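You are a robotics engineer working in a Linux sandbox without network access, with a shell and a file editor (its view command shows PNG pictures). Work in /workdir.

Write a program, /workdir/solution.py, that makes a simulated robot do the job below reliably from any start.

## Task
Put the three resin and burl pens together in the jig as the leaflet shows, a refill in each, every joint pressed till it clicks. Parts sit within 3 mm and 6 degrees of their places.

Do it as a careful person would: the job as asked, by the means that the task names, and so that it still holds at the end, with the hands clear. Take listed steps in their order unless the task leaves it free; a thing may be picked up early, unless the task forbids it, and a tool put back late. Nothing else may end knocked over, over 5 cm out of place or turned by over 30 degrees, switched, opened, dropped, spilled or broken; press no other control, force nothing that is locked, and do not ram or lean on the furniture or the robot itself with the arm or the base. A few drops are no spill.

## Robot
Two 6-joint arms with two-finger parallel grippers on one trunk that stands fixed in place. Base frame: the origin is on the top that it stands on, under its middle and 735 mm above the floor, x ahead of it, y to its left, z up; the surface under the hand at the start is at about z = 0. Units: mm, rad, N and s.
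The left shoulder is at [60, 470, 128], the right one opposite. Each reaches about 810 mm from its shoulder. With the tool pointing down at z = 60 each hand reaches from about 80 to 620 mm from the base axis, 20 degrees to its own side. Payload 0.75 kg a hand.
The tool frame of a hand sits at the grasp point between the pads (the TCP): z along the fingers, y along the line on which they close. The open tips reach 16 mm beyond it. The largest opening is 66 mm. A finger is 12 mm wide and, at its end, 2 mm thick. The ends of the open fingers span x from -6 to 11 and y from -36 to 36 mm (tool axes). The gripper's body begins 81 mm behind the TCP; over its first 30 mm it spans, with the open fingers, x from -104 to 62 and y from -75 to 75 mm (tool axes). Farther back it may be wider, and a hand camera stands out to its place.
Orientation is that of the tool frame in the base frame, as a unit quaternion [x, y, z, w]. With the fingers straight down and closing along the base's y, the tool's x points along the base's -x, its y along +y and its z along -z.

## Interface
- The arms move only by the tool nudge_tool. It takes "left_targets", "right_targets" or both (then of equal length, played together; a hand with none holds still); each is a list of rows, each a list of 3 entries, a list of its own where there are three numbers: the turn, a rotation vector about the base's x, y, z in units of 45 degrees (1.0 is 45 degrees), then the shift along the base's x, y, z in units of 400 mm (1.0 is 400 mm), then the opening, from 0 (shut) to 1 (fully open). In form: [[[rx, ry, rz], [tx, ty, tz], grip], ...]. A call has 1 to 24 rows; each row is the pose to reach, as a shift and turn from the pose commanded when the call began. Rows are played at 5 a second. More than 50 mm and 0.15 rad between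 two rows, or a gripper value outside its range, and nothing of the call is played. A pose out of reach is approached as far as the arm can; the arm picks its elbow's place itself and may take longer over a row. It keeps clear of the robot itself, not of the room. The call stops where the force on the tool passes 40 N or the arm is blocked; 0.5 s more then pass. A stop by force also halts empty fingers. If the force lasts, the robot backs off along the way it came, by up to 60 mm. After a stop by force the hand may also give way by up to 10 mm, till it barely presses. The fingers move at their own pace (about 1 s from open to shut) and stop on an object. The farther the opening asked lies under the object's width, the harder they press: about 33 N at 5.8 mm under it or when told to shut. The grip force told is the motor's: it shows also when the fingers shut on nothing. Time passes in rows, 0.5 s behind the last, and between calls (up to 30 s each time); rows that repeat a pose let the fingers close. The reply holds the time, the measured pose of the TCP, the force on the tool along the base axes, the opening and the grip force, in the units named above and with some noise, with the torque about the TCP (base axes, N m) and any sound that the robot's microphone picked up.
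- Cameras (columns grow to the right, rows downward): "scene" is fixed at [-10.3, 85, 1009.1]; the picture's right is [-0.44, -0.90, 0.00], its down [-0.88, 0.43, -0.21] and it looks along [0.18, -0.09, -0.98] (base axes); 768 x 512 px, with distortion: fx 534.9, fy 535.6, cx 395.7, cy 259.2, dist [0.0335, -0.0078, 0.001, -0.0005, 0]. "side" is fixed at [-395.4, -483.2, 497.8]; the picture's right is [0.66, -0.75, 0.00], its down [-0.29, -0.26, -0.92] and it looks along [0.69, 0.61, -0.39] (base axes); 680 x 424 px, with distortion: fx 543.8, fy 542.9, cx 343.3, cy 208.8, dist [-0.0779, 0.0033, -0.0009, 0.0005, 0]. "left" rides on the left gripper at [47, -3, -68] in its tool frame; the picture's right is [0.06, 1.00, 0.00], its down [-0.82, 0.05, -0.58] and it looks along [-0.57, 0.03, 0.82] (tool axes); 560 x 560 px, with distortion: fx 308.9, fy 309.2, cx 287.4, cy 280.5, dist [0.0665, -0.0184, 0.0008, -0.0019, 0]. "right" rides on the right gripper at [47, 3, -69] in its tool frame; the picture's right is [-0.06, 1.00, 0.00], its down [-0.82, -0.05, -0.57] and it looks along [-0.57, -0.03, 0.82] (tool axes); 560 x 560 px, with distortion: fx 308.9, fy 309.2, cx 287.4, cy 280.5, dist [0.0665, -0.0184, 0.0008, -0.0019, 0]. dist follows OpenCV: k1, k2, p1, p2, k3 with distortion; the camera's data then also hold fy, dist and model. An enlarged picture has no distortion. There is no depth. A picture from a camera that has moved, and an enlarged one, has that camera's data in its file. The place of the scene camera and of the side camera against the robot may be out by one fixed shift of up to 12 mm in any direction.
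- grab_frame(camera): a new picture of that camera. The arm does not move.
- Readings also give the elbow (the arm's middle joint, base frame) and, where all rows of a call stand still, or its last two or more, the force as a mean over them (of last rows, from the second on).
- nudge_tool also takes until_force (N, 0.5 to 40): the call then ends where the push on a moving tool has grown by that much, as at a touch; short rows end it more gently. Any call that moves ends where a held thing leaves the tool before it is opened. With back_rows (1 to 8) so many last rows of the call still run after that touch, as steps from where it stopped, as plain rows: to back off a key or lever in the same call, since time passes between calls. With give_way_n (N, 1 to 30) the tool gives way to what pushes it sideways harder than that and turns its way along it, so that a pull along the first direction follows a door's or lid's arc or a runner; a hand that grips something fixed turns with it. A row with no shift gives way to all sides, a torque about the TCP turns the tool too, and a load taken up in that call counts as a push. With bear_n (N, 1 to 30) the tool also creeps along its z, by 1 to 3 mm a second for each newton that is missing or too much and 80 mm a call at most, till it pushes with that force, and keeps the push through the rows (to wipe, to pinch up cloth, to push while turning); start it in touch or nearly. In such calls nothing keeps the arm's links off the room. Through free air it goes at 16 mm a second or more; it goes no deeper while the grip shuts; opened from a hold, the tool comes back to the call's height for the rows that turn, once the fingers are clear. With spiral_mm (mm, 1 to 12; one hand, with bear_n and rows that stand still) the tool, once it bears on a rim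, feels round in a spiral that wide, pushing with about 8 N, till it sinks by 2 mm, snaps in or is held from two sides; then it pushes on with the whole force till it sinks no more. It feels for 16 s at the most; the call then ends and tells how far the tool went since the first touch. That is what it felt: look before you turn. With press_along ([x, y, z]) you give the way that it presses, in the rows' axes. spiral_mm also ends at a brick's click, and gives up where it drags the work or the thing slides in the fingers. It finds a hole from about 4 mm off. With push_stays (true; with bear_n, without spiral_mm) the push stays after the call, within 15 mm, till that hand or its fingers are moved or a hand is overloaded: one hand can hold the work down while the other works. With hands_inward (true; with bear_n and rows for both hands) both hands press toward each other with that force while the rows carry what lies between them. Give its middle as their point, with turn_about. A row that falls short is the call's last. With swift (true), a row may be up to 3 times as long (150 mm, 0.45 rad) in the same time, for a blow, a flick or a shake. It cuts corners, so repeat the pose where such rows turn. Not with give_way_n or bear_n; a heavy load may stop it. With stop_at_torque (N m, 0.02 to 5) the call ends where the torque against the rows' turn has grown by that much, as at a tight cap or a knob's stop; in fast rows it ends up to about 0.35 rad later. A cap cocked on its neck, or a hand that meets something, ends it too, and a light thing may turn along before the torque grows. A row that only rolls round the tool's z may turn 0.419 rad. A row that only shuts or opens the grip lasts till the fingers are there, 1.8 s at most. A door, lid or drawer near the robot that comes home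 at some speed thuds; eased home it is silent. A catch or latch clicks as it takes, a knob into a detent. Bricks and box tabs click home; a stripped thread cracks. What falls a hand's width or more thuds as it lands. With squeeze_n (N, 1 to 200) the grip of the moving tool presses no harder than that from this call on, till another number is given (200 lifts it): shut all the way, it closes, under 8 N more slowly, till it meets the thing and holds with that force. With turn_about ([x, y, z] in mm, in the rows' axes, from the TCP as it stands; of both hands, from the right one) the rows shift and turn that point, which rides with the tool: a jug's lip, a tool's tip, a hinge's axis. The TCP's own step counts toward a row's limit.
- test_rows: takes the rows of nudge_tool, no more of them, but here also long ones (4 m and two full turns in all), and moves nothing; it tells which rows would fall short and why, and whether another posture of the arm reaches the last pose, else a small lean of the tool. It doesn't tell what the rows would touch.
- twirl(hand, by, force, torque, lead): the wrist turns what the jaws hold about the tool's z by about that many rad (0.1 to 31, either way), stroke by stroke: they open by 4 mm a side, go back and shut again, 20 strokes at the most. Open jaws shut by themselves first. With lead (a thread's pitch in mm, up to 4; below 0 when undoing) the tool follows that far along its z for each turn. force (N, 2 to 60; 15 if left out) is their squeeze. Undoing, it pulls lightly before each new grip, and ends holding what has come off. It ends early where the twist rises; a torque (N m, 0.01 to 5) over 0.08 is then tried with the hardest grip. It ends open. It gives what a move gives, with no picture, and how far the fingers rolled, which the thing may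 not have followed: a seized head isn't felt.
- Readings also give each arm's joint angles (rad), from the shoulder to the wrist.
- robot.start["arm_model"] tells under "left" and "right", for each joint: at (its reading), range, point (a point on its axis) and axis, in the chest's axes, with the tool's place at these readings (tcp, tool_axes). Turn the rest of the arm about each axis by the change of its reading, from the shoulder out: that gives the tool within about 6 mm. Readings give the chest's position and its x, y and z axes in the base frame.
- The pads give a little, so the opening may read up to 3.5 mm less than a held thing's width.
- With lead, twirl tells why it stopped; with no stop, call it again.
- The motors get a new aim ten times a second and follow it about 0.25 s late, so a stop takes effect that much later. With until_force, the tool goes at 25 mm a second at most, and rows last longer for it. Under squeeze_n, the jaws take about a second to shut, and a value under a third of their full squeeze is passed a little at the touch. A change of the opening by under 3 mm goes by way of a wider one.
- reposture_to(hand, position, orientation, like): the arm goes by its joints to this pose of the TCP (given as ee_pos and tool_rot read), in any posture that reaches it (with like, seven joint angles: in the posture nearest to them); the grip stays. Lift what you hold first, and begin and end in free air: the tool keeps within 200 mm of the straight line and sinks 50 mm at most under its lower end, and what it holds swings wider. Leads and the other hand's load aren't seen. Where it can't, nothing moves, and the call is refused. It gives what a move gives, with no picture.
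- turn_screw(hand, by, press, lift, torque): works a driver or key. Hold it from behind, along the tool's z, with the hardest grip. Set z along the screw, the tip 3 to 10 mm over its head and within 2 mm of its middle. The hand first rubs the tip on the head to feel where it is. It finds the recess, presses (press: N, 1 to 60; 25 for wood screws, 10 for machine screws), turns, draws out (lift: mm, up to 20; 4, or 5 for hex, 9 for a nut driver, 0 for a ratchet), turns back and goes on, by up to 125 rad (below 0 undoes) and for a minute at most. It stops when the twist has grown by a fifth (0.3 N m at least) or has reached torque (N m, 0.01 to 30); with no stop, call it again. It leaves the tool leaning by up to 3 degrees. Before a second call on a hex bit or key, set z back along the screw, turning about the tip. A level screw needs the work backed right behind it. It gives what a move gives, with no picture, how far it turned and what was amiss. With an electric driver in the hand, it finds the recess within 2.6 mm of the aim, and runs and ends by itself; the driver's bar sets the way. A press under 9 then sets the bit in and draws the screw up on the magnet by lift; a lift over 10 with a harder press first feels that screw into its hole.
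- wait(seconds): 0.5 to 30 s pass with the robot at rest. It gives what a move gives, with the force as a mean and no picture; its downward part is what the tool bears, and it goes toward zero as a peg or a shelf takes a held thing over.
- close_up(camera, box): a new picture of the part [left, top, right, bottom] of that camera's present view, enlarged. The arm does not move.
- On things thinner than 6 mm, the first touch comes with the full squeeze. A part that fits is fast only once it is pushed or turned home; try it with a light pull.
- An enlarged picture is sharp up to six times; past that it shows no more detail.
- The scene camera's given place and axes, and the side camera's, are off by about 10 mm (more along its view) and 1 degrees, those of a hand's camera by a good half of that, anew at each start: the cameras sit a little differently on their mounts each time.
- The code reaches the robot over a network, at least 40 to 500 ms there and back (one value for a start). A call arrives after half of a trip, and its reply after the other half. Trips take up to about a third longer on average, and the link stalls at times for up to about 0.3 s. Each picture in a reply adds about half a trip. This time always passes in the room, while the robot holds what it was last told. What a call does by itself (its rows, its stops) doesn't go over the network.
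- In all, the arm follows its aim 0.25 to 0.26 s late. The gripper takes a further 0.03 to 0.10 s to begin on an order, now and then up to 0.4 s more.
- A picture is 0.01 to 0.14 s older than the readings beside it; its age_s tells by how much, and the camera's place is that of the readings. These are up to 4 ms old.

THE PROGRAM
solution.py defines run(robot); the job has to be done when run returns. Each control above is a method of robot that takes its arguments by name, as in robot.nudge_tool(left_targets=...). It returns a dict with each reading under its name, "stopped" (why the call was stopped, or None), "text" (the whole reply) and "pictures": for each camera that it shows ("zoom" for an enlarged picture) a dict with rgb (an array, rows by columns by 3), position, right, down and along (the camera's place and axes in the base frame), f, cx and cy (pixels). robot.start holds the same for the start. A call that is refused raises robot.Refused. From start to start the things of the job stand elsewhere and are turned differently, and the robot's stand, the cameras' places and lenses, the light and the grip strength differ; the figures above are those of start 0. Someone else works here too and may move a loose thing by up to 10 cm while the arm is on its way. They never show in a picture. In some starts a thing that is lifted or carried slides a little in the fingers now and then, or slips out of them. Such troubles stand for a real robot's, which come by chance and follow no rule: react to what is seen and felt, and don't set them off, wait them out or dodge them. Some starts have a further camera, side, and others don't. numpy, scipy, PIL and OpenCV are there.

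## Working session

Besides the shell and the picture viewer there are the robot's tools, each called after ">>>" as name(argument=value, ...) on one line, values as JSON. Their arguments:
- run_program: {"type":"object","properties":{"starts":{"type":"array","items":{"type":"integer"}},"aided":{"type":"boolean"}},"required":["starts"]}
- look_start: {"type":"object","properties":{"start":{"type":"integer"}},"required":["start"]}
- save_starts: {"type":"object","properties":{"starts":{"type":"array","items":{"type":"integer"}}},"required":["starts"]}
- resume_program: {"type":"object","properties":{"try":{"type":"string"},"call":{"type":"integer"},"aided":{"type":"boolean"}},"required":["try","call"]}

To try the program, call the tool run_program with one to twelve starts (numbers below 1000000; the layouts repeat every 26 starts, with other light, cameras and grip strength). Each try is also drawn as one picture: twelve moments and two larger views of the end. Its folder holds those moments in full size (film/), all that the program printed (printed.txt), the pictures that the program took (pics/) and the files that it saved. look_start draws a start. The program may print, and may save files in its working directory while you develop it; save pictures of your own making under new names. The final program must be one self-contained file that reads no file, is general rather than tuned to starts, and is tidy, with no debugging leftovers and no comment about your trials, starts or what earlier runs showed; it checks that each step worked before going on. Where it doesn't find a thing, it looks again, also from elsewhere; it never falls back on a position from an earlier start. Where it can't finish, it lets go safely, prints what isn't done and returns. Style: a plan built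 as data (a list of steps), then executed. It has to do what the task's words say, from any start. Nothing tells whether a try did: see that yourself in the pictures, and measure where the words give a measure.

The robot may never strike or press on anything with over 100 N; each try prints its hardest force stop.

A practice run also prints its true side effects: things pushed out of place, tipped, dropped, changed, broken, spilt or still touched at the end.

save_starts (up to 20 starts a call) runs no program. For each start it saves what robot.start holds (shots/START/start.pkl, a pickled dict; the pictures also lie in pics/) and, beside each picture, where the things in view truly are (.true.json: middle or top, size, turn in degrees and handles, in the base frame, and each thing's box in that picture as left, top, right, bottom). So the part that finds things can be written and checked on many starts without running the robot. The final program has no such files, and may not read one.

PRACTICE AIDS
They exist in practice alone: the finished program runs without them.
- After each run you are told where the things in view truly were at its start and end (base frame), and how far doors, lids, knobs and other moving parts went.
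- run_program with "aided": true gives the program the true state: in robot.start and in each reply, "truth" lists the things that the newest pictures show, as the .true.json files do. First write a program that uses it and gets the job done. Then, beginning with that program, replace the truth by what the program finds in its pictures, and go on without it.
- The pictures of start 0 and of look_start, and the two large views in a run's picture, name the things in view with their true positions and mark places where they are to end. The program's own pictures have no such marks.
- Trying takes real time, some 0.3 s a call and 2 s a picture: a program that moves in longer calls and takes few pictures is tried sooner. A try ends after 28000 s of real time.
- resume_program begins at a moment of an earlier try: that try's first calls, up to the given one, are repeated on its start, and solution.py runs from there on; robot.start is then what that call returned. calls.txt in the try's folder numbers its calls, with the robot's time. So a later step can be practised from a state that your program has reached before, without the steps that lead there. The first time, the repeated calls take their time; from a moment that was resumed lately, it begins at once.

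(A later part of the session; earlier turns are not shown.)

>>> run_program(starts=[75,77,78,79,80,81,82,83,84,85,86,102])

```text
start 75: the program ran to its end; ended at 1417 s after 852 calls; force stops 0; side effects: none; picture: runs/057_start75/film.png
truly, at the start (base frame, mm): gold nib middle [217.0, 185.0, 41.0], turned -90.0 degrees; ink refill middle [363.0, -136.0, 71.0], turned -90.0 degrees; silver nib middle [217.0, 237.0, 41.0], turned -90.0 degrees; ink refill middle [364.0, -187.0, 71.0], turned -90.0 degrees; black nib middle [217.0, 289.0, 41.0], turned -90.0 degrees; ink refill middle [364.0, -239.0, 71.0], turned -90.0 degrees; long teal barrel middle [338.0, 320.0, 47.0], turned -155.0 degrees; gold band middle [363.0, 289.0, 38.0], turned -90.0 degrees; short teal barrel middle [284.0, -285.0, 39.0], turned -94.0 degrees; gold clip cap middle [215.0, -187.0, 46.0], turned -90.0 degrees; long red barrel middle [159.0, 328.0, 29.0], turned -35.0 degrees; silver band middle [363.0, 185.0, 38.0], turned -90.0 degrees; short red barrel middle [161.0, -234.0, 21.0], turned 108.0 degrees; silver clip cap middle [215.0, -239.0, 46.0], turned -90.0 degrees; long purple barrel middle [191.0, -84.0, 47.0], turned -118.0 degrees; black band middle [363.0, 237.0, 38.0], turned -90.0 degrees
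truly, at the end (base frame, mm): gold nib middle [271.0, 87.0, 49.0], turned -87.0 degrees; ink refill middle [271.0, 87.0, 111.0], turned -39.0 degrees; silver nib middle [271.0, 25.0, 49.0], turned -88.0 degrees; ink refill middle [270.0, 25.0, 111.0], turned -67.0 degrees; black nib middle [271.0, -37.0, 49.0], turned -122.0 degrees; ink refill middle [271.0, -37.0, 111.0], turned -76.0 degrees; long teal barrel middle [271.0, 87.0, 91.0], turned -175.0 degrees; gold band middle [271.0, 87.0, 129.0], turned -135.0 degrees; short teal barrel middle [271.0, 87.0, 152.0], turned -31.0 degrees; gold clip cap middle [269.0, 87.0, 164.0], turned -93.0 degrees; long red barrel middle [270.0, 25.0, 91.0], turned -47.0 degrees; silver band middle [270.0, 25.0, 129.0], turned -104.0 degrees; short red barrel middle [270.0, 25.0, 152.0], turned 120.0 degrees; silver clip cap middle [268.0, 25.0, 164.0], turned -87.0 degrees; long purple barrel middle [271.0, -37.0, 91.0], turned -132.0 degrees; black band middle [271.0, -37.0, 129.0], turned -138.0 degrees
Not done: the purple pen, from its short barrel on (there is no way to take it).

start 77: the program ran to its end; ended at 1890 s after 1063 calls; force stops 0; side effects: none; picture: runs/057_start77/film.png
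truly, at the start (base frame, mm): gold nib middle [217.0, 185.0, 41.0], turned -90.0 degrees; ink refill middle [363.0, -136.0, 71.0], turned -90.0 degrees; silver nib middle [217.0, 237.0, 41.0], turned -90.0 degrees; ink refill middle [364.0, -188.0, 71.0], turned -90.0 degrees; black nib middle [217.0, 289.0, 41.0], turned -90.0 degrees; ink refill middle [364.0, -239.0, 71.0], turned -90.0 degrees; long teal barrel middle [170.0, 162.0, 29.0], turned 85.0 degrees; gold band middle [363.0, 289.0, 38.0], turned -90.0 degrees; short teal barrel middle [158.0, -246.0, 21.0], turned -13.0 degrees; gold clip cap middle [215.0, -187.0, 46.0], turned -90.0 degrees; long red barrel middle [147.0, 85.0, 7.0], turned 90.0 degrees; silver band middle [363.0, 185.0, 38.0], turned -90.0 degrees; short red barrel middle [453.0, -276.0, 7.0], turned 95.0 degrees; silver clip cap middle [215.0, -239.0, 46.0], turned -90.0 degrees; long purple barrel middle [318.0, 155.0, 47.0], turned 26.0 degrees; black band middle [363.0, 237.0, 38.0], turned -90.0 degrees
truly, at the end (base frame, mm): gold nib middle [271.0, 87.0, 49.0], turned -93.0 degrees; ink refill middle [271.0, 87.0, 111.0], turned -104.0 degrees; silver nib middle [271.0, 25.0, 49.0], turned -90.0 degrees; ink refill middle [271.0, 24.0, 111.0], turned -43.0 degrees; black nib middle [271.0, -37.0, 49.0], turned -121.0 degrees; ink refill middle [271.0, -38.0, 111.0], turned -59.0 degrees; long teal barrel middle [271.0, 87.0, 91.0], turned 97.0 degrees; gold band middle [271.0, 87.0, 129.0], turned -126.0 degrees; short teal barrel middle [271.0, 87.0, 152.0], turned 26.0 degrees; gold clip cap middle [269.0, 87.0, 164.0], turned -90.0 degrees; long red barrel middle [271.0, 25.0, 91.0], turned 16.0 degrees; silver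 band middle [271.0, 25.0, 129.0], turned -106.0 degrees; short red barrel middle [453.0, -276.0, 7.0], turned 95.0 degrees; silver clip cap middle [215.0, -239.0, 46.0], turned -90.0 degrees; long purple barrel middle [271.0, -37.0, 91.0], turned -8.0 degrees; black band middle [271.0, -38.0, 129.0], turned -137.0 degrees
Not done: the red pen, from its short barrel on (there is no way to take it).

start 78: the program ran to its end; ended at 1717 s after 995 calls; force stops 0; side effects: none; picture: runs/057_start78/film.png
truly, at the start (base frame, mm): gold nib middle [217.0, 185.0, 41.0], turned -90.0 degrees; ink refill middle [362.0, -136.0, 71.0], turned -90.0 degrees; silver nib middle [217.0, 237.0, 41.0], turned -90.0 degrees; ink refill middle [364.0, -188.0, 71.0], turned -90.0 degrees; black nib middle [217.0, 289.0, 41.0], turned -90.0 degrees; ink refill middle [364.0, -239.0, 71.0], turned -90.0 degrees; long teal barrel middle [118.0, 171.0, 29.0], turned -33.0 degrees; gold band middle [363.0, 289.0, 38.0], turned -90.0 degrees; short teal barrel middle [410.0, -177.0, 39.0], turned 100.0 degrees; gold clip cap middle [215.0, -187.0, 46.0], turned -90.0 degrees; long red barrel middle [422.0, 290.0, 47.0], turned 25.0 degrees; silver band middle [363.0, 185.0, 38.0], turned -90.0 degrees; short red barrel middle [279.0, -313.0, 21.0], turned 137.0 degrees; silver clip cap middle [215.0, -239.0, 46.0], turned -90.0 degrees; long purple barrel middle [167.0, 58.0, 29.0], turned -35.0 degrees; black band middle [363.0, 237.0, 38.0], turned -90.0 degrees
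truly, at the end (base frame, mm): gold nib middle [271.0, 87.0, 49.0], turned -94.0 degrees; ink refill middle [270.0, 87.0, 111.0], turned -37.0 degrees; silver nib middle [271.0, 25.0, 49.0], turned -107.0 degrees; ink refill middle [271.0, 24.0, 111.0], turned -71.0 degrees; black nib middle [271.0, -37.0, 49.0], turned -118.0 degrees; ink refill middle [270.0, -38.0, 111.0], turned -70.0 degrees; long teal barrel middle [271.0, 87.0, 91.0], turned -23.0 degrees; gold band middle [271.0, 87.0, 129.0], turned -134.0 degrees; short teal barrel middle [271.0, 87.0, 152.0], turned 133.0 degrees; gold clip cap middle [269.0, 87.0, 164.0], turned -91.0 degrees; long red barrel middle [271.0, 25.0, 91.0], turned -21.0 degrees; silver band middle [271.0, 24.0, 129.0], turned -123.0 degrees; short red barrel middle [271.0, 24.0, 152.0], turned -89.0 degrees; silver clip cap middle [269.0, 24.0, 164.0], turned -90.0 degrees; long purple barrel middle [270.0, -38.0, 91.0], turned -43.0 degrees; black band middle [270.0, -38.0, 129.0], turned -108.0 degrees
All three pens are done.

start 79: the program ran to its end; ended at 1321 s after 791 calls; force stops 0; side effects: none; picture: runs/057_start79/film.png
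truly, at the start (base frame, mm): gold nib middle [217.0, -15.0, 41.0], turned -90.0 degrees; ink refill middle [363.0, -336.0, 71.0], turned -90.0 degrees; silver nib middle [217.0, 37.0, 41.0], turned -90.0 degrees; ink refill middle [364.0, -388.0, 71.0], turned -90.0 degrees; black nib middle [217.0, 89.0, 41.0], turned -90.0 degrees; ink refill middle [364.0, -439.0, 71.0], turned -90.0 degrees; long teal barrel middle [361.0, -237.0, 47.0], turned -101.0 degrees; gold band middle [363.0, 89.0, 38.0], turned -90.0 degrees; short teal barrel middle [185.0, -415.0, 39.0], turned -96.0 degrees; gold clip cap middle [215.0, -387.0, 46.0], turned -90.0 degrees; long red barrel middle [427.0, 114.0, 47.0], turned 81.0 degrees; silver band middle [363.0, -15.0, 38.0], turned -90.0 degrees; short red barrel middle [400.0, -71.0, 39.0], turned 71.0 degrees; silver clip cap middle [215.0, -439.0, 46.0], turned -90.0 degrees; long purple barrel middle [379.0, 162.0, 29.0], turned -177.0 degrees; black band middle [363.0, 37.0, 38.0], turned -90.0 degrees
truly, at the end (base frame, mm): gold nib middle [271.0, -113.0, 49.0], turned -106.0 degrees; ink refill middle [271.0, -114.0, 111.0], turned -73.0 degrees; silver nib middle [271.0, -175.0, 49.0], turned -112.0 degrees; ink refill middle [271.0, -175.0, 111.0], turned -55.0 degrees; black nib middle [271.0, -237.0, 49.0], turned -113.0 degrees; ink refill middle [271.0, -237.0, 111.0], turned -54.0 degrees; long teal barrel middle [271.0, -113.0, 91.0], turned -89.0 degrees; gold band middle [271.0, -113.0, 129.0], turned -98.0 degrees; short teal barrel middle [271.0, -114.0, 152.0], turned 144.0 degrees; gold clip cap middle [269.0, -114.0, 164.0], turned -90.0 degrees; long red barrel middle [271.0, -175.0, 91.0],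 turned 39.0 degrees; short red barrel middle [271.0, -175.0, 152.0], turned 72.0 degrees; silver clip cap middle [269.0, -175.0, 164.0], turned -90.0 degrees; long purple barrel middle [271.0, -237.0, 91.0], turned -150.0 degrees; black band middle [271.0, -237.0, 129.0], turned -106.0 degrees; short purple barrel middle [271.0, -237.0, 152.0], turned 18.0 degrees
All three pens are done.

start 80: the program ran to its end; ended at 1250 s after 771 calls; force stops 0; side effects: none; picture: runs/057_start80/film.png
truly, at the start (base frame, mm): gold nib middle [217.0, 85.0, 41.0], turned -90.0 degrees; ink refill middle [362.0, -236.0, 71.0], turned -90.0 degrees; silver nib middle [217.0, 137.0, 41.0], turned -90.0 degrees; ink refill middle [364.0, -288.0, 71.0], turned -90.0 degrees; black nib middle [217.0, 189.0, 41.0], turned -90.0 degrees; ink refill middle [364.0, -339.0, 71.0], turned -90.0 degrees; long teal barrel middle [389.0, -116.0, 47.0], turned 110.0 degrees; gold band middle [363.0, 189.0, 38.0], turned -90.0 degrees; short teal barrel middle [117.0, -137.0, 21.0], turned -164.0 degrees; gold clip cap middle [215.0, -287.0, 46.0], turned -90.0 degrees; long red barrel middle [350.0, 19.0, 47.0], turned 105.0 degrees; silver band middle [363.0, 85.0, 38.0], turned -90.0 degrees; short red barrel middle [124.0, -20.0, 21.0], turned 67.0 degrees; silver clip cap middle [215.0, -339.0, 46.0], turned -90.0 degrees; long purple barrel middle [395.0, 45.0, 47.0], turned -115.0 degrees; black band middle [363.0, 137.0, 38.0], turned -90.0 degrees
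truly, at the end (base frame, mm): gold nib middle [271.0, -13.0, 49.0], turned -106.0 degrees; ink refill middle [270.0, -14.0, 111.0], turned -55.0 degrees; silver nib middle [271.0, -75.0, 49.0], turned -102.0 degrees; ink refill middle [271.0, -76.0, 111.0], turned -64.0 degrees; black nib middle [271.0, -137.0, 49.0], turned -120.0 degrees; ink refill middle [271.0, -138.0, 111.0], turned -46.0 degrees; long teal barrel middle [271.0, -13.0, 91.0], turned 130.0 degrees; gold band middle [271.0, -13.0, 129.0], turned -121.0 degrees; short teal barrel middle [271.0, -13.0, 152.0], turned -176.0 degrees; gold clip cap middle [269.0, -14.0, 164.0], turned -90.0 degrees; long red barrel middle [271.0, -75.0, 91.0], turned 103.0 degrees; silver band middle [271.0, -75.0, 129.0], turned -116.0 degrees; short red barrel middle [271.0, -76.0, 152.0], turned 49.0 degrees; silver clip cap middle [269.0, -76.0, 164.0], turned -90.0 degrees; long purple barrel middle [271.0, -137.0, 91.0], turned -120.0 degrees; black band middle [271.0, -138.0, 129.0], turned -86.0 degrees
All three pens are done.

start 81: the program ran to its end; ended at 2116 s after 1556 calls; force stops 0; side effects: none; picture: runs/057_start81/film.png
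truly, at the start (base frame, mm): gold nib middle [217.0, 185.0, 41.0], turned -90.0 degrees; ink refill middle [362.0, -136.0, 71.0], turned -90.0 degrees; silver nib middle [217.0, 237.0, 41.0], turned -90.0 degrees; ink refill middle [364.0, -188.0, 71.0], turned -90.0 degrees; black nib middle [217.0, 289.0, 41.0], turned -90.0 degrees; ink refill middle [364.0, -239.0, 71.0], turned -90.0 degrees; long teal barrel middle [362.0, -45.0, 47.0], turned 9.0 degrees; gold band middle [363.0, 289.0, 38.0], turned -90.0 degrees; short teal barrel middle [220.0, -317.0, 7.0], turned -12.0 degrees; gold clip cap middle [215.0, -187.0, 46.0], turned -90.0 degrees; long red barrel middle [417.0, 189.0, 47.0], turned 124.0 degrees; silver band middle [363.0, 185.0, 38.0], turned -90.0 degrees; short red barrel middle [152.0, -209.0, 21.0], turned -82.0 degrees; silver clip cap middle [215.0, -239.0, 46.0], turned -90.0 degrees; long purple barrel middle [297.0, 375.0, 7.0], turned 0.0 degrees; black band middle [363.0, 237.0, 38.0], turned -90.0 degrees
truly, at the end (base frame, mm): gold nib middle [271.0, 87.0, 49.0], turned -85.0 degrees; ink refill middle [271.0, 87.0, 111.0], turned -30.0 degrees; silver nib middle [271.0, 25.0, 49.0], turned -103.0 degrees; ink refill middle [271.0, 25.0, 111.0], turned -84.0 degrees; black nib middle [271.0, -37.0, 49.0], turned -120.0 degrees; ink refill middle [271.0, -37.0, 111.0], turned -77.0 degrees; long teal barrel middle [271.0, 87.0, 91.0], turned 13.0 degrees; gold band middle [271.0, 86.0, 129.0], turned -122.0 degrees; short teal barrel middle [271.0, 86.0, 152.0], turned -107.0 degrees; gold clip cap middle [269.0, 86.0, 164.0], turned -90.0 degrees; long red barrel middle [271.0, 25.0, 91.0], turned 99.0 degrees;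 silver band middle [271.0, 25.0, 129.0], turned -105.0 degrees; short red barrel middle [271.0, 24.0, 152.0], turned -87.0 degrees; silver clip cap middle [269.0, 24.0, 164.0], turned -89.0 degrees; long purple barrel middle [271.0, -37.0, 91.0], turned -143.0 degrees; black band middle [271.0, -37.0, 129.0], turned -140.0 degrees
All three pens are done.

start 82: the program ran to its end; ended at 1432 s after 766 calls; force stops 0; side effects: none; picture: runs/057_start82/film.png
truly, at the start (base frame, mm): gold nib middle [217.0, -15.0, 41.0], turned -90.0 degrees; ink refill middle [363.0, -336.0, 71.0], turned -90.0 degrees; silver nib middle [217.0, 37.0, 41.0], turned -90.0 degrees; ink refill middle [364.0, -388.0, 71.0], turned -90.0 degrees; black nib middle [217.0, 89.0, 41.0], turned -90.0 degrees; ink refill middle [364.0, -439.0, 71.0], turned -90.0 degrees; long teal barrel middle [159.0, -182.0, 29.0], turned 84.0 degrees; gold band middle [363.0, 89.0, 38.0], turned -90.0 degrees; short teal barrel middle [293.0, -364.0, 39.0], turned -96.0 degrees; gold clip cap middle [215.0, -387.0, 46.0], turned -90.0 degrees; long red barrel middle [264.0, 165.0, 29.0], turned 77.0 degrees; silver band middle [363.0, -15.0, 38.0], turned -90.0 degrees; short red barrel middle [144.0, -266.0, 21.0], turned 45.0 degrees; silver clip cap middle [215.0, -439.0, 46.0], turned -90.0 degrees; long purple barrel middle [360.0, -176.0, 47.0], turned 3.0 degrees; black band middle [363.0, 37.0, 38.0], turned -90.0 degrees
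truly, at the end (base frame, mm): gold nib middle [271.0, -112.0, 49.0], turned -101.0 degrees; ink refill middle [271.0, -113.0, 111.0], turned -59.0 degrees; silver nib middle [271.0, -175.0, 49.0], turned -114.0 degrees; ink refill middle [271.0, -175.0, 111.0], turned -53.0 degrees; black nib middle [271.0, -237.0, 49.0], turned -116.0 degrees; ink refill middle [270.0, -237.0, 111.0], turned -40.0 degrees; long teal barrel middle [271.0, -113.0, 91.0], turned 75.0 degrees; gold band middle [271.0, -113.0, 129.0], turned -98.0 degrees; short teal barrel middle [271.0, -113.0, 152.0], turned -63.0 degrees; gold clip cap middle [269.0, -113.0, 164.0], turned -90.0 degrees; long red barrel middle [271.0, -175.0, 91.0], turned 74.0 degrees; silver band middle [271.0, -175.0, 129.0], turned -106.0 degrees; short red barrel middle [271.0, -175.0, 152.0], turned 24.0 degrees; silver clip cap middle [269.0, -175.0, 164.0], turned -90.0 degrees; long purple barrel middle [271.0, -237.0, 91.0], turned 7.0 degrees; black band middle [271.0, -237.0, 129.0], turned -107.0 degrees
All three pens are done.

start 83: the program ran to its end; ended at 1478 s after 870 calls; force stops 0; side effects: none; picture: runs/057_start83/film.png
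truly, at the start (base frame, mm): gold nib middle [217.0, 185.0, 41.0], turned -90.0 degrees; ink refill middle [363.0, -136.0, 71.0], turned -90.0 degrees; silver nib middle [217.0, 237.0, 41.0], turned -90.0 degrees; ink refill middle [364.0, -188.0, 71.0], turned -90.0 degrees; black nib middle [217.0, 289.0, 41.0], turned -90.0 degrees; ink refill middle [364.0, -239.0, 71.0], turned -90.0 degrees; long teal barrel middle [459.0, 297.0, 7.0], turned -89.0 degrees; gold band middle [363.0, 289.0, 38.0], turned -90.0 degrees; short teal barrel middle [408.0, -177.0, 39.0], turned 75.0 degrees; gold clip cap middle [215.0, -187.0, 46.0], turned -90.0 degrees; long red barrel middle [371.0, 58.0, 47.0], turned 34.0 degrees; silver band middle [363.0, 185.0, 38.0], turned -90.0 degrees; short red barrel middle [157.0, -262.0, 7.0], turned 84.0 degrees; silver clip cap middle [215.0, -239.0, 46.0], turned -90.0 degrees; long purple barrel middle [186.0, -84.0, 47.0], turned -171.0 degrees; black band middle [363.0, 237.0, 38.0], turned -90.0 degrees
truly, at the end (base frame, mm): gold nib middle [271.0, 87.0, 49.0], turned -87.0 degrees; ink refill middle [271.0, 87.0, 111.0], turned -89.0 degrees; silver nib middle [271.0, 25.0, 49.0], turned -99.0 degrees; ink refill middle [271.0, 25.0, 111.0], turned -51.0 degrees; black nib middle [271.0, -37.0, 49.0], turned -118.0 degrees; ink refill middle [271.0, -37.0, 111.0], turned -64.0 degrees; long teal barrel middle [271.0, 87.0, 91.0], turned 174.0 degrees; gold band middle [271.0, 87.0, 129.0], turned -125.0 degrees; short teal barrel middle [271.0, 87.0, 152.0], turned 134.0 degrees; gold clip cap middle [269.0, 87.0, 164.0], turned -89.0 degrees; long red barrel middle [271.0, 25.0, 91.0], turned 9.0 degrees; silver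 band middle [271.0, 25.0, 129.0], turned -107.0 degrees; short red barrel middle [270.0, 25.0, 152.0], turned -24.0 degrees; silver clip cap middle [269.0, 25.0, 165.0], turned -90.0 degrees; long purple barrel middle [271.0, -37.0, 91.0], turned 171.0 degrees; black band middle [271.0, -37.0, 129.0], turned -137.0 degrees
All three pens are done.

start 84: the program ran to its end; ended at 1335 s after 803 calls; force stops 0; side effects: none; picture: runs/057_start84/film.png
truly, at the start (base frame, mm): gold nib middle [217.0, 85.0, 41.0], turned -90.0 degrees; ink refill middle [363.0, -236.0, 71.0], turned -90.0 degrees; silver nib middle [217.0, 137.0, 41.0], turned -90.0 degrees; ink refill middle [364.0, -288.0, 71.0], turned -90.0 degrees; black nib middle [217.0, 189.0, 41.0], turned -90.0 degrees; ink refill middle [364.0, -339.0, 71.0], turned -90.0 degrees; long teal barrel middle [478.0, 221.0, 7.0], turned 127.0 degrees; gold band middle [363.0, 189.0, 38.0], turned -90.0 degrees; short teal barrel middle [255.0, -278.0, 39.0], turned -166.0 degrees; gold clip cap middle [215.0, -287.0, 46.0], turned -90.0 degrees; long red barrel middle [312.0, 98.0, 47.0], turned 4.0 degrees; silver band middle [363.0, 85.0, 38.0], turned -90.0 degrees; short red barrel middle [388.0, -17.0, 39.0], turned 158.0 degrees; silver clip cap middle [215.0, -339.0, 46.0], turned -90.0 degrees; long purple barrel middle [167.0, 245.0, 29.0], turned -120.0 degrees; black band middle [363.0, 137.0, 38.0], turned -90.0 degrees
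truly, at the end (base frame, mm): gold nib middle [271.0, -13.0, 49.0], turned -99.0 degrees; ink refill middle [270.0, -13.0, 111.0], turned -50.0 degrees; silver nib middle [271.0, -76.0, 49.0], turned -100.0 degrees; ink refill middle [271.0, -76.0, 111.0], turned -61.0 degrees; black nib middle [272.0, -137.0, 49.0], turned -123.0 degrees; ink refill middle [271.0, -137.0, 111.0], turned -41.0 degrees; long teal barrel middle [271.0, -13.0, 91.0], turned 29.0 degrees; gold band middle [271.0, -13.0, 129.0], turned -138.0 degrees; short teal barrel middle [271.0, -13.0, 152.0], turned -133.0 degrees; gold clip cap middle [269.0, -13.0, 165.0], turned -90.0 degrees; long red barrel middle [271.0, -76.0, 91.0], turned 0.0 degrees; silver band middle [271.0, -76.0, 129.0], turned -114.0 degrees; short red barrel middle [270.0, -76.0, 152.0], turned 159.0 degrees; silver clip cap middle [269.0, -76.0, 164.0], turned -90.0 degrees; long purple barrel middle [271.0, -137.0, 91.0], turned -180.0 degrees; black band middle [271.0, -137.0, 129.0], turned -81.0 degrees
All three pens are done.

start 85: the program ran to its end; ended at 1741 s after 1198 calls; force stops 0; side effects: none; picture: runs/057_start85/film.png
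truly, at the start (base frame, mm): gold nib middle [217.0, 185.0, 41.0], turned -90.0 degrees; ink refill middle [362.0, -136.0, 71.0], turned -90.0 degrees; silver nib middle [217.0, 237.0, 41.0], turned -90.0 degrees; ink refill middle [364.0, -188.0, 71.0], turned -90.0 degrees; black nib middle [217.0, 289.0, 41.0], turned -90.0 degrees; ink refill middle [364.0, -239.0, 71.0], turned -90.0 degrees; long teal barrel middle [395.0, 264.0, 47.0], turned -105.0 degrees; gold band middle [363.0, 289.0, 38.0], turned -90.0 degrees; short teal barrel middle [406.0, -52.0, 39.0], turned 4.0 degrees; gold clip cap middle [215.0, -187.0, 46.0], turned -90.0 degrees; long red barrel middle [184.0, 375.0, 7.0], turned 15.0 degrees; silver band middle [363.0, 185.0, 38.0], turned -90.0 degrees; short red barrel middle [250.0, -249.0, 39.0], turned -79.0 degrees; silver clip cap middle [215.0, -239.0, 46.0], turned -90.0 degrees; long purple barrel middle [161.0, 173.0, 29.0], turned -28.0 degrees; black band middle [363.0, 237.0, 38.0], turned -90.0 degrees
truly, at the end (base frame, mm): gold nib middle [271.0, 86.0, 49.0], turned -80.0 degrees; ink refill middle [271.0, 86.0, 111.0], turned -27.0 degrees; silver nib middle [271.0, 25.0, 49.0], turned -85.0 degrees; ink refill middle [271.0, 25.0, 111.0], turned -43.0 degrees; black nib middle [271.0, -37.0, 49.0], turned -106.0 degrees; ink refill middle [271.0, -38.0, 111.0], turned -55.0 degrees; long teal barrel middle [271.0, 86.0, 91.0], turned -124.0 degrees; gold band middle [271.0, 87.0, 129.0], turned -125.0 degrees; short teal barrel middle [270.0, 87.0, 152.0], turned 10.0 degrees; gold clip cap middle [268.0, 87.0, 164.0], turned -90.0 degrees; long red barrel middle [271.0, 25.0, 91.0], turned -47.0 degrees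; silver band middle [271.0, 25.0, 129.0], turned -99.0 degrees; short red barrel middle [271.0, 25.0, 152.0], turned 1.0 degrees; silver clip cap middle [269.0, 25.0, 165.0], turned -91.0 degrees; long purple barrel middle [271.0, -37.0, 91.0], turned -12.0 degrees; black band middle [270.0, -38.0, 129.0], turned -130.0 degrees
All three pens are done.

start 86: the program ran to its end; ended at 1252 s after 798 calls; force stops 0; side effects: none; picture: runs/057_start86/film.png
truly, at the start (base frame, mm): gold nib middle [217.0, -15.0, 41.0], turned -90.0 degrees; ink refill middle [363.0, -336.0, 71.0], turned -90.0 degrees; silver nib middle [217.0, 37.0, 41.0], turned -90.0 degrees; ink refill middle [364.0, -388.0, 71.0], turned -90.0 degrees; black nib middle [217.0, 89.0, 41.0], turned -90.0 degrees; ink refill middle [364.0, -439.0, 71.0], turned -90.0 degrees; long teal barrel middle [155.0, -27.0, 29.0], turned 146.0 degrees; gold band middle [363.0, 89.0, 38.0], turned -90.0 degrees; short teal barrel middle [249.0, -523.0, 21.0], turned -113.0 degrees; gold clip cap middle [215.0, -387.0, 46.0], turned -90.0 degrees; long red barrel middle [248.0, 10.0, 47.0], turned -47.0 degrees; silver band middle [363.0, -15.0, 38.0], turned -90.0 degrees; short red barrel middle [403.0, -367.0, 39.0], turned -71.0 degrees; silver clip cap middle [215.0, -439.0, 46.0], turned -90.0 degrees; long purple barrel middle [119.0, -140.0, 29.0], turned 38.0 degrees; black band middle [363.0, 37.0, 38.0], turned -90.0 degrees
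truly, at the end (base frame, mm): gold nib middle [271.0, -113.0, 49.0], turned -102.0 degrees; ink refill middle [271.0, -113.0, 111.0], turned -61.0 degrees; silver nib middle [271.0, -175.0, 49.0], turned -131.0 degrees; ink refill middle [270.0, -175.0, 111.0], turned -51.0 degrees; black nib middle [271.0, -237.0, 49.0], turned -107.0 degrees; ink refill middle [271.0, -237.0, 111.0], turned -38.0 degrees; long teal barrel middle [271.0, -113.0, 91.0], turned 129.0 degrees; gold band middle [271.0, -113.0, 129.0], turned -98.0 degrees; short teal barrel middle [271.0, -113.0, 152.0], turned 23.0 degrees; gold clip cap middle [269.0, -113.0, 164.0], turned -90.0 degrees; long red barrel middle [271.0, -175.0, 91.0], turned -63.0 degrees; silver band middle [270.0, -175.0, 129.0], turned -106.0 degrees; short red barrel middle [270.0, -175.0, 152.0], turned -36.0 degrees; silver clip cap middle [268.0, -176.0, 164.0], turned -90.0 degrees; long purple barrel middle [271.0, -237.0, 91.0], turned 23.0 degrees; black band middle [271.0, -238.0, 129.0], turned -108.0 degrees
All three pens are done.

start 102: the program ran to its end; ended at 1564 s after 966 calls; force stops 0; side effects: none; picture: runs/057_start102/film.png
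truly, at the start (base frame, mm): gold nib middle [217.0, -115.0, 41.0], turned -90.0 degrees; ink refill middle [362.0, -436.0, 71.0], turned -90.0 degrees; silver nib middle [217.0, -63.0, 41.0], turned -90.0 degrees; ink refill middle [364.0, -488.0, 71.0], turned -90.0 degrees; black nib middle [217.0, -11.0, 41.0], turned -90.0 degrees; ink refill middle [364.0, -539.0, 71.0], turned -90.0 degrees; long teal barrel middle [150.0, -316.0, 7.0], turned -92.0 degrees; gold band middle [363.0, -11.0, 38.0], turned -90.0 degrees; short teal barrel middle [280.0, -407.0, 39.0], turned 109.0 degrees; gold clip cap middle [215.0, -487.0, 46.0], turned -90.0 degrees; long red barrel middle [140.0, -66.0, 29.0], turned -10.0 degrees; silver band middle [363.0, -115.0, 38.0], turned -90.0 degrees; short red barrel middle [418.0, -314.0, 39.0], turned -64.0 degrees; silver clip cap middle [215.0, -539.0, 46.0], turned -90.0 degrees; long purple barrel middle [142.0, 10.0, 29.0], turned 85.0 degrees; black band middle [363.0, -63.0, 38.0], turned -90.0 degrees
truly, at the end (base frame, mm): gold nib middle [271.0, -214.0, 49.0], turned -98.0 degrees; ink refill middle [271.0, -214.0, 111.0], turned -36.0 degrees; silver nib middle [271.0, -276.0, 49.0], turned -104.0 degrees; ink refill middle [271.0, -276.0, 111.0], turned -43.0 degrees; black nib middle [271.0, -337.0, 49.0], turned -128.0 degrees; ink refill middle [271.0, -338.0, 111.0], turned -47.0 degrees; long teal barrel middle [271.0, -214.0, 91.0], turned 105.0 degrees; gold band middle [271.0, -214.0, 129.0], turned -103.0 degrees; short teal barrel middle [271.0, -214.0, 152.0], turned -165.0 degrees; gold clip cap middle [269.0, -214.0, 164.0], turned -89.0 degrees; long red barrel middle [271.0, -276.0, 91.0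], turned -39.0 degrees; silver band middle [271.0, -275.0, 129.0], turned -92.0 degrees; short red barrel middle [271.0, -275.0, 152.0], turned -29.0 degrees; silver clip cap middle [269.0, -275.0, 164.0], turned -90.0 degrees; long purple barrel middle [271.0, -337.0, 91.0], turned 54.0 degrees; black band middle [271.0, -338.0, 129.0], turned -101.0 degrees
All three pens are done.
```

View /workdir/runs/057_start75/film.png

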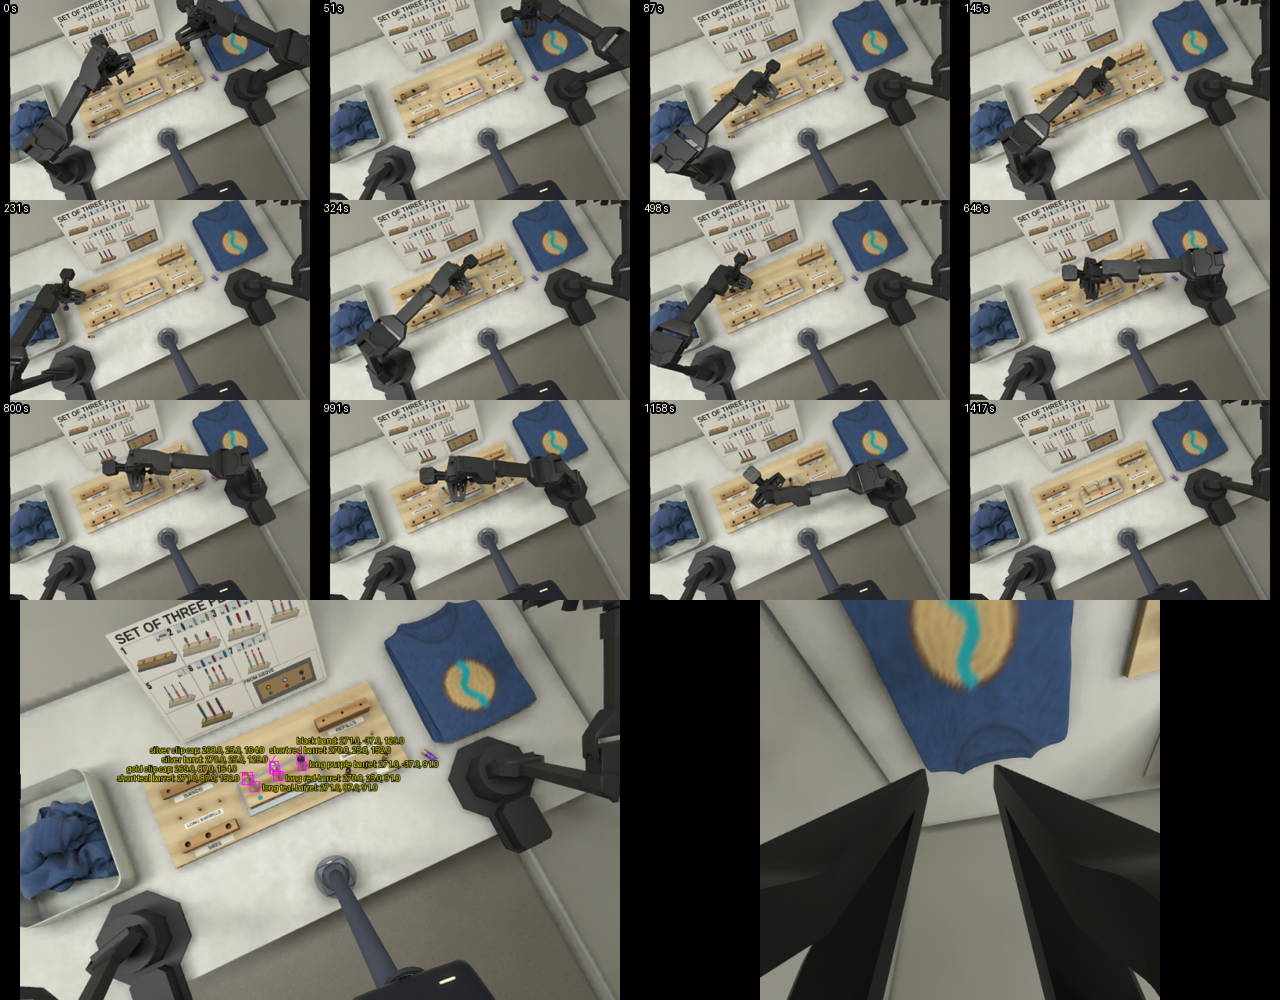

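```bash
cd /workdir; ls runs/057_start75 | head; tail -30 runs/057_start75/calls.txt | cut -c1-200; ls runs | grep -E "start(23|49|25|51|75|77)$"; cat tools/st.py; cat tools/dev.py
```

```text
calls.txt
film
film.png
pics
printed.txt
solution.py
823 1364.3 s nudge_tool
824 1365.3 s nudge_tool
825 1366.3 s nudge_tool
826 1367.3 s nudge_tool
827 1367.4 s close_up
828 1369.5 s nudge_tool
829 1372.1 s nudge_tool
830 1374.1 s nudge_tool
831 1376.1 s nudge_tool
832 1378.0 s nudge_tool
833 1380.2 s nudge_tool
834 1382.4 s nudge_tool
835 1384.2 s nudge_tool
836 1386.0 s nudge_tool
837 1387.8 s nudge_tool
838 1389.0 s nudge_tool
839 1392.2 s nudge_tool
840 1392.2 s close_up
841 1393.3 s reposture_to
842 1398.7 s nudge_tool
843 1400.9 s nudge_tool
844 1406.3 s nudge_tool
845 1407.1 s nudge_tool
846 1407.2 s grab_frame
847 1407.4 s close_up
848 1409.6 s nudge_tool
849 1409.7 s grab_frame
850 1409.9 s close_up
851 1415.4 s nudge_tool
852 1417.2 s nudge_tool
049_start51
050_start23
057_start75
057_start77
import sys; sys.path.insert(0,'/workdir/tools')
import lib
from lib import *
src=open('/workdir/tools/dev.py').read()
g=lib.__dict__
exec(src[src.index('def thaw'):src.index('def checkpoint')],g)
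def state(run,call):
    return g['thaw'](pickle.load(open(f'/workdir/runs/{run}/state_{call:04d}.pkl','rb')),None,{})


# ---- development hooks
import pickle, time
np.set_printoptions(suppress=True, linewidth=250, precision=1)
LOG = []
CALLS = [0]
def extra(r): return [x for x in r['text'].split('\n') if not x.startswith(('time','left_','right_','chest','left joints','right joints'))]
def note(kind, *a):
    if kind == 'play':
        arm, r, batch = a
        LOG.append(dict(kind='move', hand=arm.side, call=CALLS[0], cmd=batch[-1], q=arm.q, text=r['text'], width=arm.width, tool=arm.tool))
        if extra(r) or r['stopped']: print('   ! call', CALLS[0], extra(r), r['stopped'])
    elif kind == 'picture':
        arm, p, box = a
        p.entry = dict(kind='pic', hand=arm.side, call=CALLS[0], q=arm.q, pose=p.pose, told=p.told, tool=arm.tool, width=arm.width, box=box, mount=arm.calibration.mount(), fits=[], balance=arm.balance); LOG.append(p.entry)
    elif kind == 'look':
        arm, p, m, e = a
        p.entry.update(balance=arm.balance, pose=p.pose, tool=arm.tool, mount=arm.calibration.mount())
        print(f'   look {CALLS[0]} {arm.side} {m.found}/{m.expected}', np.round(np.degrees(e[:3]), 1), np.round(e[3:], 1))
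    elif kind == 'fit':
        p, name, T, m = a[:4]
        if hasattr(p, 'entry'): p.entry['fits'].append((name, T))
        print(f'   fit {CALLS[0]} {name} {m.found}/{m.expected}', T[:3, 3], 'axis', np.degrees(T[:2, 2]), *a[4:])
    elif kind == 'learn':
        LOG.append(dict(kind='learn', hand=a[0].side, call=CALLS[0], q=a[0].q, direction=a[1], trailed=a[2], moved=a[3], predicted=a[4], start=a[5]))
    elif kind == 'settle':
        print('   settle', CALLS[0], a[0])
    elif kind == 'checkpoint':
        checkpoint(*a)
    else:
        print('  ', kind, *a)
def freeze(o, seen):
    if isinstance(o, Counted): return ('@robot',)
    if isinstance(o, Kind): return ('@kind', o.name)
    if type(o).__name__ in globals() and isinstance(globals()[type(o).__name__], type) and hasattr(o, '__dict__') and not isinstance(o, np.ndarray):
        if id(o) in seen: return ('@ref', id(o))
        seen.add(id(o))
        return ('@obj', type(o).__name__, id(o), {k: freeze(v, seen) for k, v in o.__dict__.items() if k != 'survey' and not (isinstance(o, Picture) and k in ('rgb', 'smooth', 'hidden', 'entry', 'edge_maps'))})
    if isinstance(o, dict): return {k: freeze(v, seen) for k, v in o.items()}
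    if isinstance(o, list): return [freeze(v, seen) for v in o]
    if isinstance(o, tuple): return ('@tuple', [freeze(v, seen) for v in o])
    return o
def thaw(o, robot, made):
    if isinstance(o, tuple):
        if o[0] == '@robot': return robot
        if o[0] == '@kind': return next(k for k in (NIB, LONG, BAND, REFILL, SHORT, CAP) if k.name == o[1])
        if o[0] == '@ref': return made[o[1]]
        if o[0] == '@tuple': return tuple(thaw(v, robot, made) for v in o[1])
        x = made[o[2]] = object.__new__(globals()[o[1]]); x.__dict__.update({k: thaw(v, robot, made) for k, v in o[3].items()}); return x
    if isinstance(o, dict): return {k: thaw(v, robot, made) for k, v in o.items()}
    if isinstance(o, list): return [thaw(v, robot, made) for v in o]
    return o
def checkpoint(bench, tag=''):
    pickle.dump(freeze(bench, set()), open(f'state_{CALLS[0]:04d}.pkl', 'wb')); print('== checkpoint', CALLS[0], tag, 'cpu', round(time.process_time()))
class Counted:
    def __init__(s, robot): s.robot = robot; s.start = robot.start; s.Refused = robot.Refused
    def __getattr__(s, name):
        def call(**kw):
            CALLS[0] += 1
            return getattr(s.robot, name)(**kw)
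        return call
_run = run
if 'STATE' in globals():
    def _run(robot):
        global Bench
        bench = upgrade(thaw(STATE, robot, {})); Survey.run = lambda self: None
        if 'prepare' in globals(): prepare(bench)
        made = Bench
        def once(robot):
            globals()['Bench'] = made; return bench
        Bench = once
        _plain(robot)
_plain = run
def run(robot):
    import sys, traceback, io
    out, sys.stdout = sys.stdout, open('out.txt', 'w')
    try: _run(Counted(robot))
    except Exception: traceback.print_exc(file=sys.stdout)
    finally:
        sys.stdout.close(); sys.stdout = out; pickle.dump(LOG, open('log.pkl', 'wb'))
        lines = open('out.txt').read().splitlines()
        print('\n'.join([l for l in lines if not l.startswith((' ', '=='))][-12:]))

def upgrade(bench):
    if not hasattr(bench, 'clicks'):
        bench.clicks = {pen: sum(p.kind.tight > 0 for p in bench.pen(pen)) for pen in PENS}
        for arm in bench.arms: arm.clicks = 0
        bench.active = bench.holder or next((a for a in bench.arms if a not in bench.parked), bench.arms[0])
        for p in bench.parts: p.last = None
    return bench
_upgrade = upgrade
def upgrade(bench):
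    for p in bench.parts:
        if 'lost_at' not in p.__dict__: p.lost_at = None if p.last is None else p.last[:3, 3]
    for arm in bench.arms: arm.lens.hidden = np.zeros((560, 560), np.uint8)
    return _upgrade(bench)

_upgrade2 = upgrade
def upgrade(bench):
    for arm in bench.arms: arm.__dict__.setdefault('guessed', False)
    return _upgrade2(bench)
```

```bash
cd /workdir && grep -n -E "^==|grip|relay|rest|part " runs/050_start23/out.txt | head -60; echo; grep -n -E "^==|grip|relay|rest|part " runs/049_start51/out.txt | head -60; grep -n "DEV" src/*.py
```

```text
23:== checkpoint 24 gold nib fit cpu 24
30:== checkpoint 34 gold nib held cpu 25
51:== checkpoint 53 silver nib fit cpu 27
58:== checkpoint 64 silver nib held cpu 28
80:== checkpoint 84 black nib fit cpu 31
89:== checkpoint 98 trouble cpu 32
90:== checkpoint 101 black nib fit cpu 32
267:== checkpoint 313 trouble cpu 94
268:== checkpoint 315 black nib fit cpu 94
447:== checkpoint 530 trouble cpu 152
448:== checkpoint 532 black nib fit cpu 152
627:== checkpoint 747 trouble cpu 210
628:== checkpoint 749 black nib fit cpu 210
807:== checkpoint 964 trouble cpu 272
808:== checkpoint 966 black nib fit cpu 273
987:== checkpoint 1181 trouble cpu 325
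988:== checkpoint 1183 teal long barrel fit cpu 325
995:== checkpoint 1195 teal long barrel held cpu 326
1025:== checkpoint 1219 red long barrel fit cpu 327
1034:== checkpoint 1234 trouble cpu 327
1035:== checkpoint 1236 red long barrel fit cpu 327
1040:== checkpoint 1239 trouble cpu 328
1041:== checkpoint 1241 red long barrel fit cpu 328
1046:== checkpoint 1244 trouble cpu 329
1047:== checkpoint 1250 red long barrel fit cpu 329
1058:== checkpoint 1272 red long barrel held cpu 331
1106:== checkpoint 1311 gold band fit cpu 333
1116:== checkpoint 1326 gold band held cpu 333
1150:== checkpoint 1354 silver band fit cpu 335
1159:== checkpoint 1368 trouble cpu 335
1160:== checkpoint 1371 silver band fit cpu 335
1339:== checkpoint 1582 trouble cpu 399
1340:== checkpoint 1584 silver band fit cpu 399
1519:== checkpoint 1796 trouble cpu 463
1520:== checkpoint 1798 silver band fit cpu 463
1699:== checkpoint 2010 trouble cpu 522
1700:== checkpoint 2012 silver band fit cpu 522
1882:== checkpoint 2340 trouble cpu 597
1883:== checkpoint 2342 silver band fit cpu 597
1981:== checkpoint 2575 trouble cpu 639
1982:== checkpoint 2577 teal refill fit cpu 639
1989:== checkpoint 2589 teal refill held cpu 641
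2036:== checkpoint 2623 teal short barrel fit cpu 644
2046:== checkpoint 2636 teal short barrel held cpu 645
2093:== checkpoint 2673 gold clip cap fit cpu 647
2105:== checkpoint 2687 gold clip cap held cpu 648
2207:== checkpoint 2775 gold clip cap check cpu 652

66:== checkpoint 71 gold nib fit cpu 42
73:== checkpoint 82 gold nib held cpu 43
94:== checkpoint 101 silver nib fit cpu 45
105:== checkpoint 116 silver nib held cpu 45
132:== checkpoint 137 black nib fit cpu 48
144:== checkpoint 153 black nib held cpu 49
167:== checkpoint 174 teal long barrel fit cpu 50
175:== checkpoint 186 teal long barrel held cpu 51
228:== checkpoint 224 red long barrel fit cpu 54
235:== checkpoint 238 red long barrel held cpu 55
280:== checkpoint 275 purple long barrel fit cpu 58
287:== checkpoint 288 purple long barrel held cpu 59
331:== checkpoint 320 gold band fit cpu 62
338:== checkpoint 332 gold band held cpu 62
375:== checkpoint 360 silver band fit cpu 64
382:== checkpoint 371 silver band held cpu 65
417:== checkpoint 400 black band fit cpu 67
426:== checkpoint 413 black band held cpu 69
453:== checkpoint 434 teal refill fit cpu 71
461:== checkpoint 448 teal refill held cpu 73
554:== checkpoint 521 trouble cpu 81
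555:== checkpoint 523 teal refill fit cpu 81
557:== checkpoint 523 trouble cpu 81
558:== checkpoint 526 teal refill fit cpu 81
560:== checkpoint 526 trouble cpu 81
561:== checkpoint 529 teal refill fit cpu 81
563:== checkpoint 529 trouble cpu 81
564:== checkpoint 532 teal refill fit cpu 81
566:== checkpoint 532 trouble cpu 81
567:== checkpoint 535 teal refill fit cpu 81
569:== checkpoint 535 trouble cpu 81
src/c_board.py:132:    note("board", best.found, best.expected)  # DEV
src/g_arm.py:99:                note("anchor refused")  # DEV
src/g_arm.py:125:            note("play", self, reply, batch)  # DEV
src/g_arm.py:142:            note("learn", self, direction, commands[-1] - self.q, moved, self.lead(self.q, direction), points[0])  # DEV
src/g_arm.py:193:            note("settle", miss)  # DEV
src/g_arm.py:235:        if "heard" in reply["text"]: note("heard in picture", reply["text"])  # DEV
src/g_arm.py:240:        note("picture", self, picture, box)  # DEV
src/g_arm.py:261:        note("fingers", self.side, max(m.share for m in matches))  # DEV
src/g_arm.py:275:        before = self.tool  # DEV
src/g_arm.py:285:        note("look", self, picture, match, step_between(before, self.tool))  # DEV
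src/h_sight.py:91:    note("clip", round(best), round(score.max(), 2), round(score[np.abs(twists) < 5].max(initial=0), 2))  # DEV
src/i_space.py:105:    note("tight route", least)  # DEV
src/j_bench.py:161:        note("fit", picture, "jig", match.pose, match, np.degrees(match.pose[1, 0]).round(1))  # DEV
src/j_bench.py:193:        note("fit", picture, str(part), match.pose, match, "moved", carry(match.pose, (0, 0, kind.shape.length)) - carry(part.pose, (0, 0, kind.shape.length)))  # DEV
src/j_bench.py:225:        change = step_between(self.hold, inverse(tool) @ match.pose)  # DEV
src/j_bench.py:226:        note("fit", picture, "held " + str(self.held), match.pose, match, "change", np.degrees(change[:3]), change[3:])  # DEV
src/k_plan.py:134:                grip.what = (pinch, tilt, twist)  # DEV
src/k_seek.py:33:                note("no view", view)  # DEV
src/k_seek.py:58:                note("spot", colour, kind.name, round(score, 2), point, frame if frame is None else (Part(kind, colour, frame).middle, round(lean(frame))))  # DEV
src/k_seek.py:59:                if frame is not None: zoom.entry["fits"].append((f"{colour} {kind.name}", frame)); zoom.entry["score"] = score  # DEV
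src/k_seek.py:139:        note("colours", {(key if key in STATION_Y else (key[0].name, key[1])): c.round() for key, c in colour.items()})  # DEV
src/l_work.py:44:        note("take", str(part), arm.side, getattr(grip, "what", None), "roll", grip.roll, "cost", round(grip.cost, 2))  # DEV
src/l_work.py:59:        note("width", arm.width, "hold error", step_between(grip.hold, hold)[3:])  # DEV
src/l_work.py:161:                note("checkpoint", self.bench, str(self.part) + " held")  # DEV
src/l_work.py:189:        note("put", "roll", self.roll, "cost", round(cost, 2))  # DEV
src/l_work.py:240:            note("aim", round(miss, 1), round(height, 1), "askew" * askew)  # DEV
src/l_work.py:257:            note("dip", self.offset(self.seat) - UP * mouth)  # DEV
src/l_work.py:292:            note("bear", force, self.offset(self.upright), np.degrees((arm.tool @ self.bench.hold)[:2, 2]), miss * 1e3, arm.width)  # DEV
src/l_work.py:332:        note("refill at", carry(inverse(self.seat), part.pose[:3, 3]))  # DEV
src/l_work.py:345:        note("stands", off, round(twist, 1))  # DEV
src/l_work.py:362:        note("straight", self.offset(self.upright), np.degrees((arm.tool @ self.bench.hold)[:2, 2]))  # DEV
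src/m_run.py:14:        if not isinstance(trouble, Trouble): import traceback, sys; traceback.print_exc(file=sys.stdout)  # DEV
src/m_run.py:26:        note("checkpoint", bench, str(fitter.part) + " " + action.__name__)  # DEV
src/m_run.py:30:        print("TROUBLE", fitter.part, trouble)  # DEV
src/m_run.py:31:        note("checkpoint", bench, "trouble")  # DEV
src/m_run.py:45:        if "STATE" in globals() and action is Fitter.fit and bench.part(kind, pen).fitted and bench.held is not bench.part(kind, pen): continue  # DEV
```

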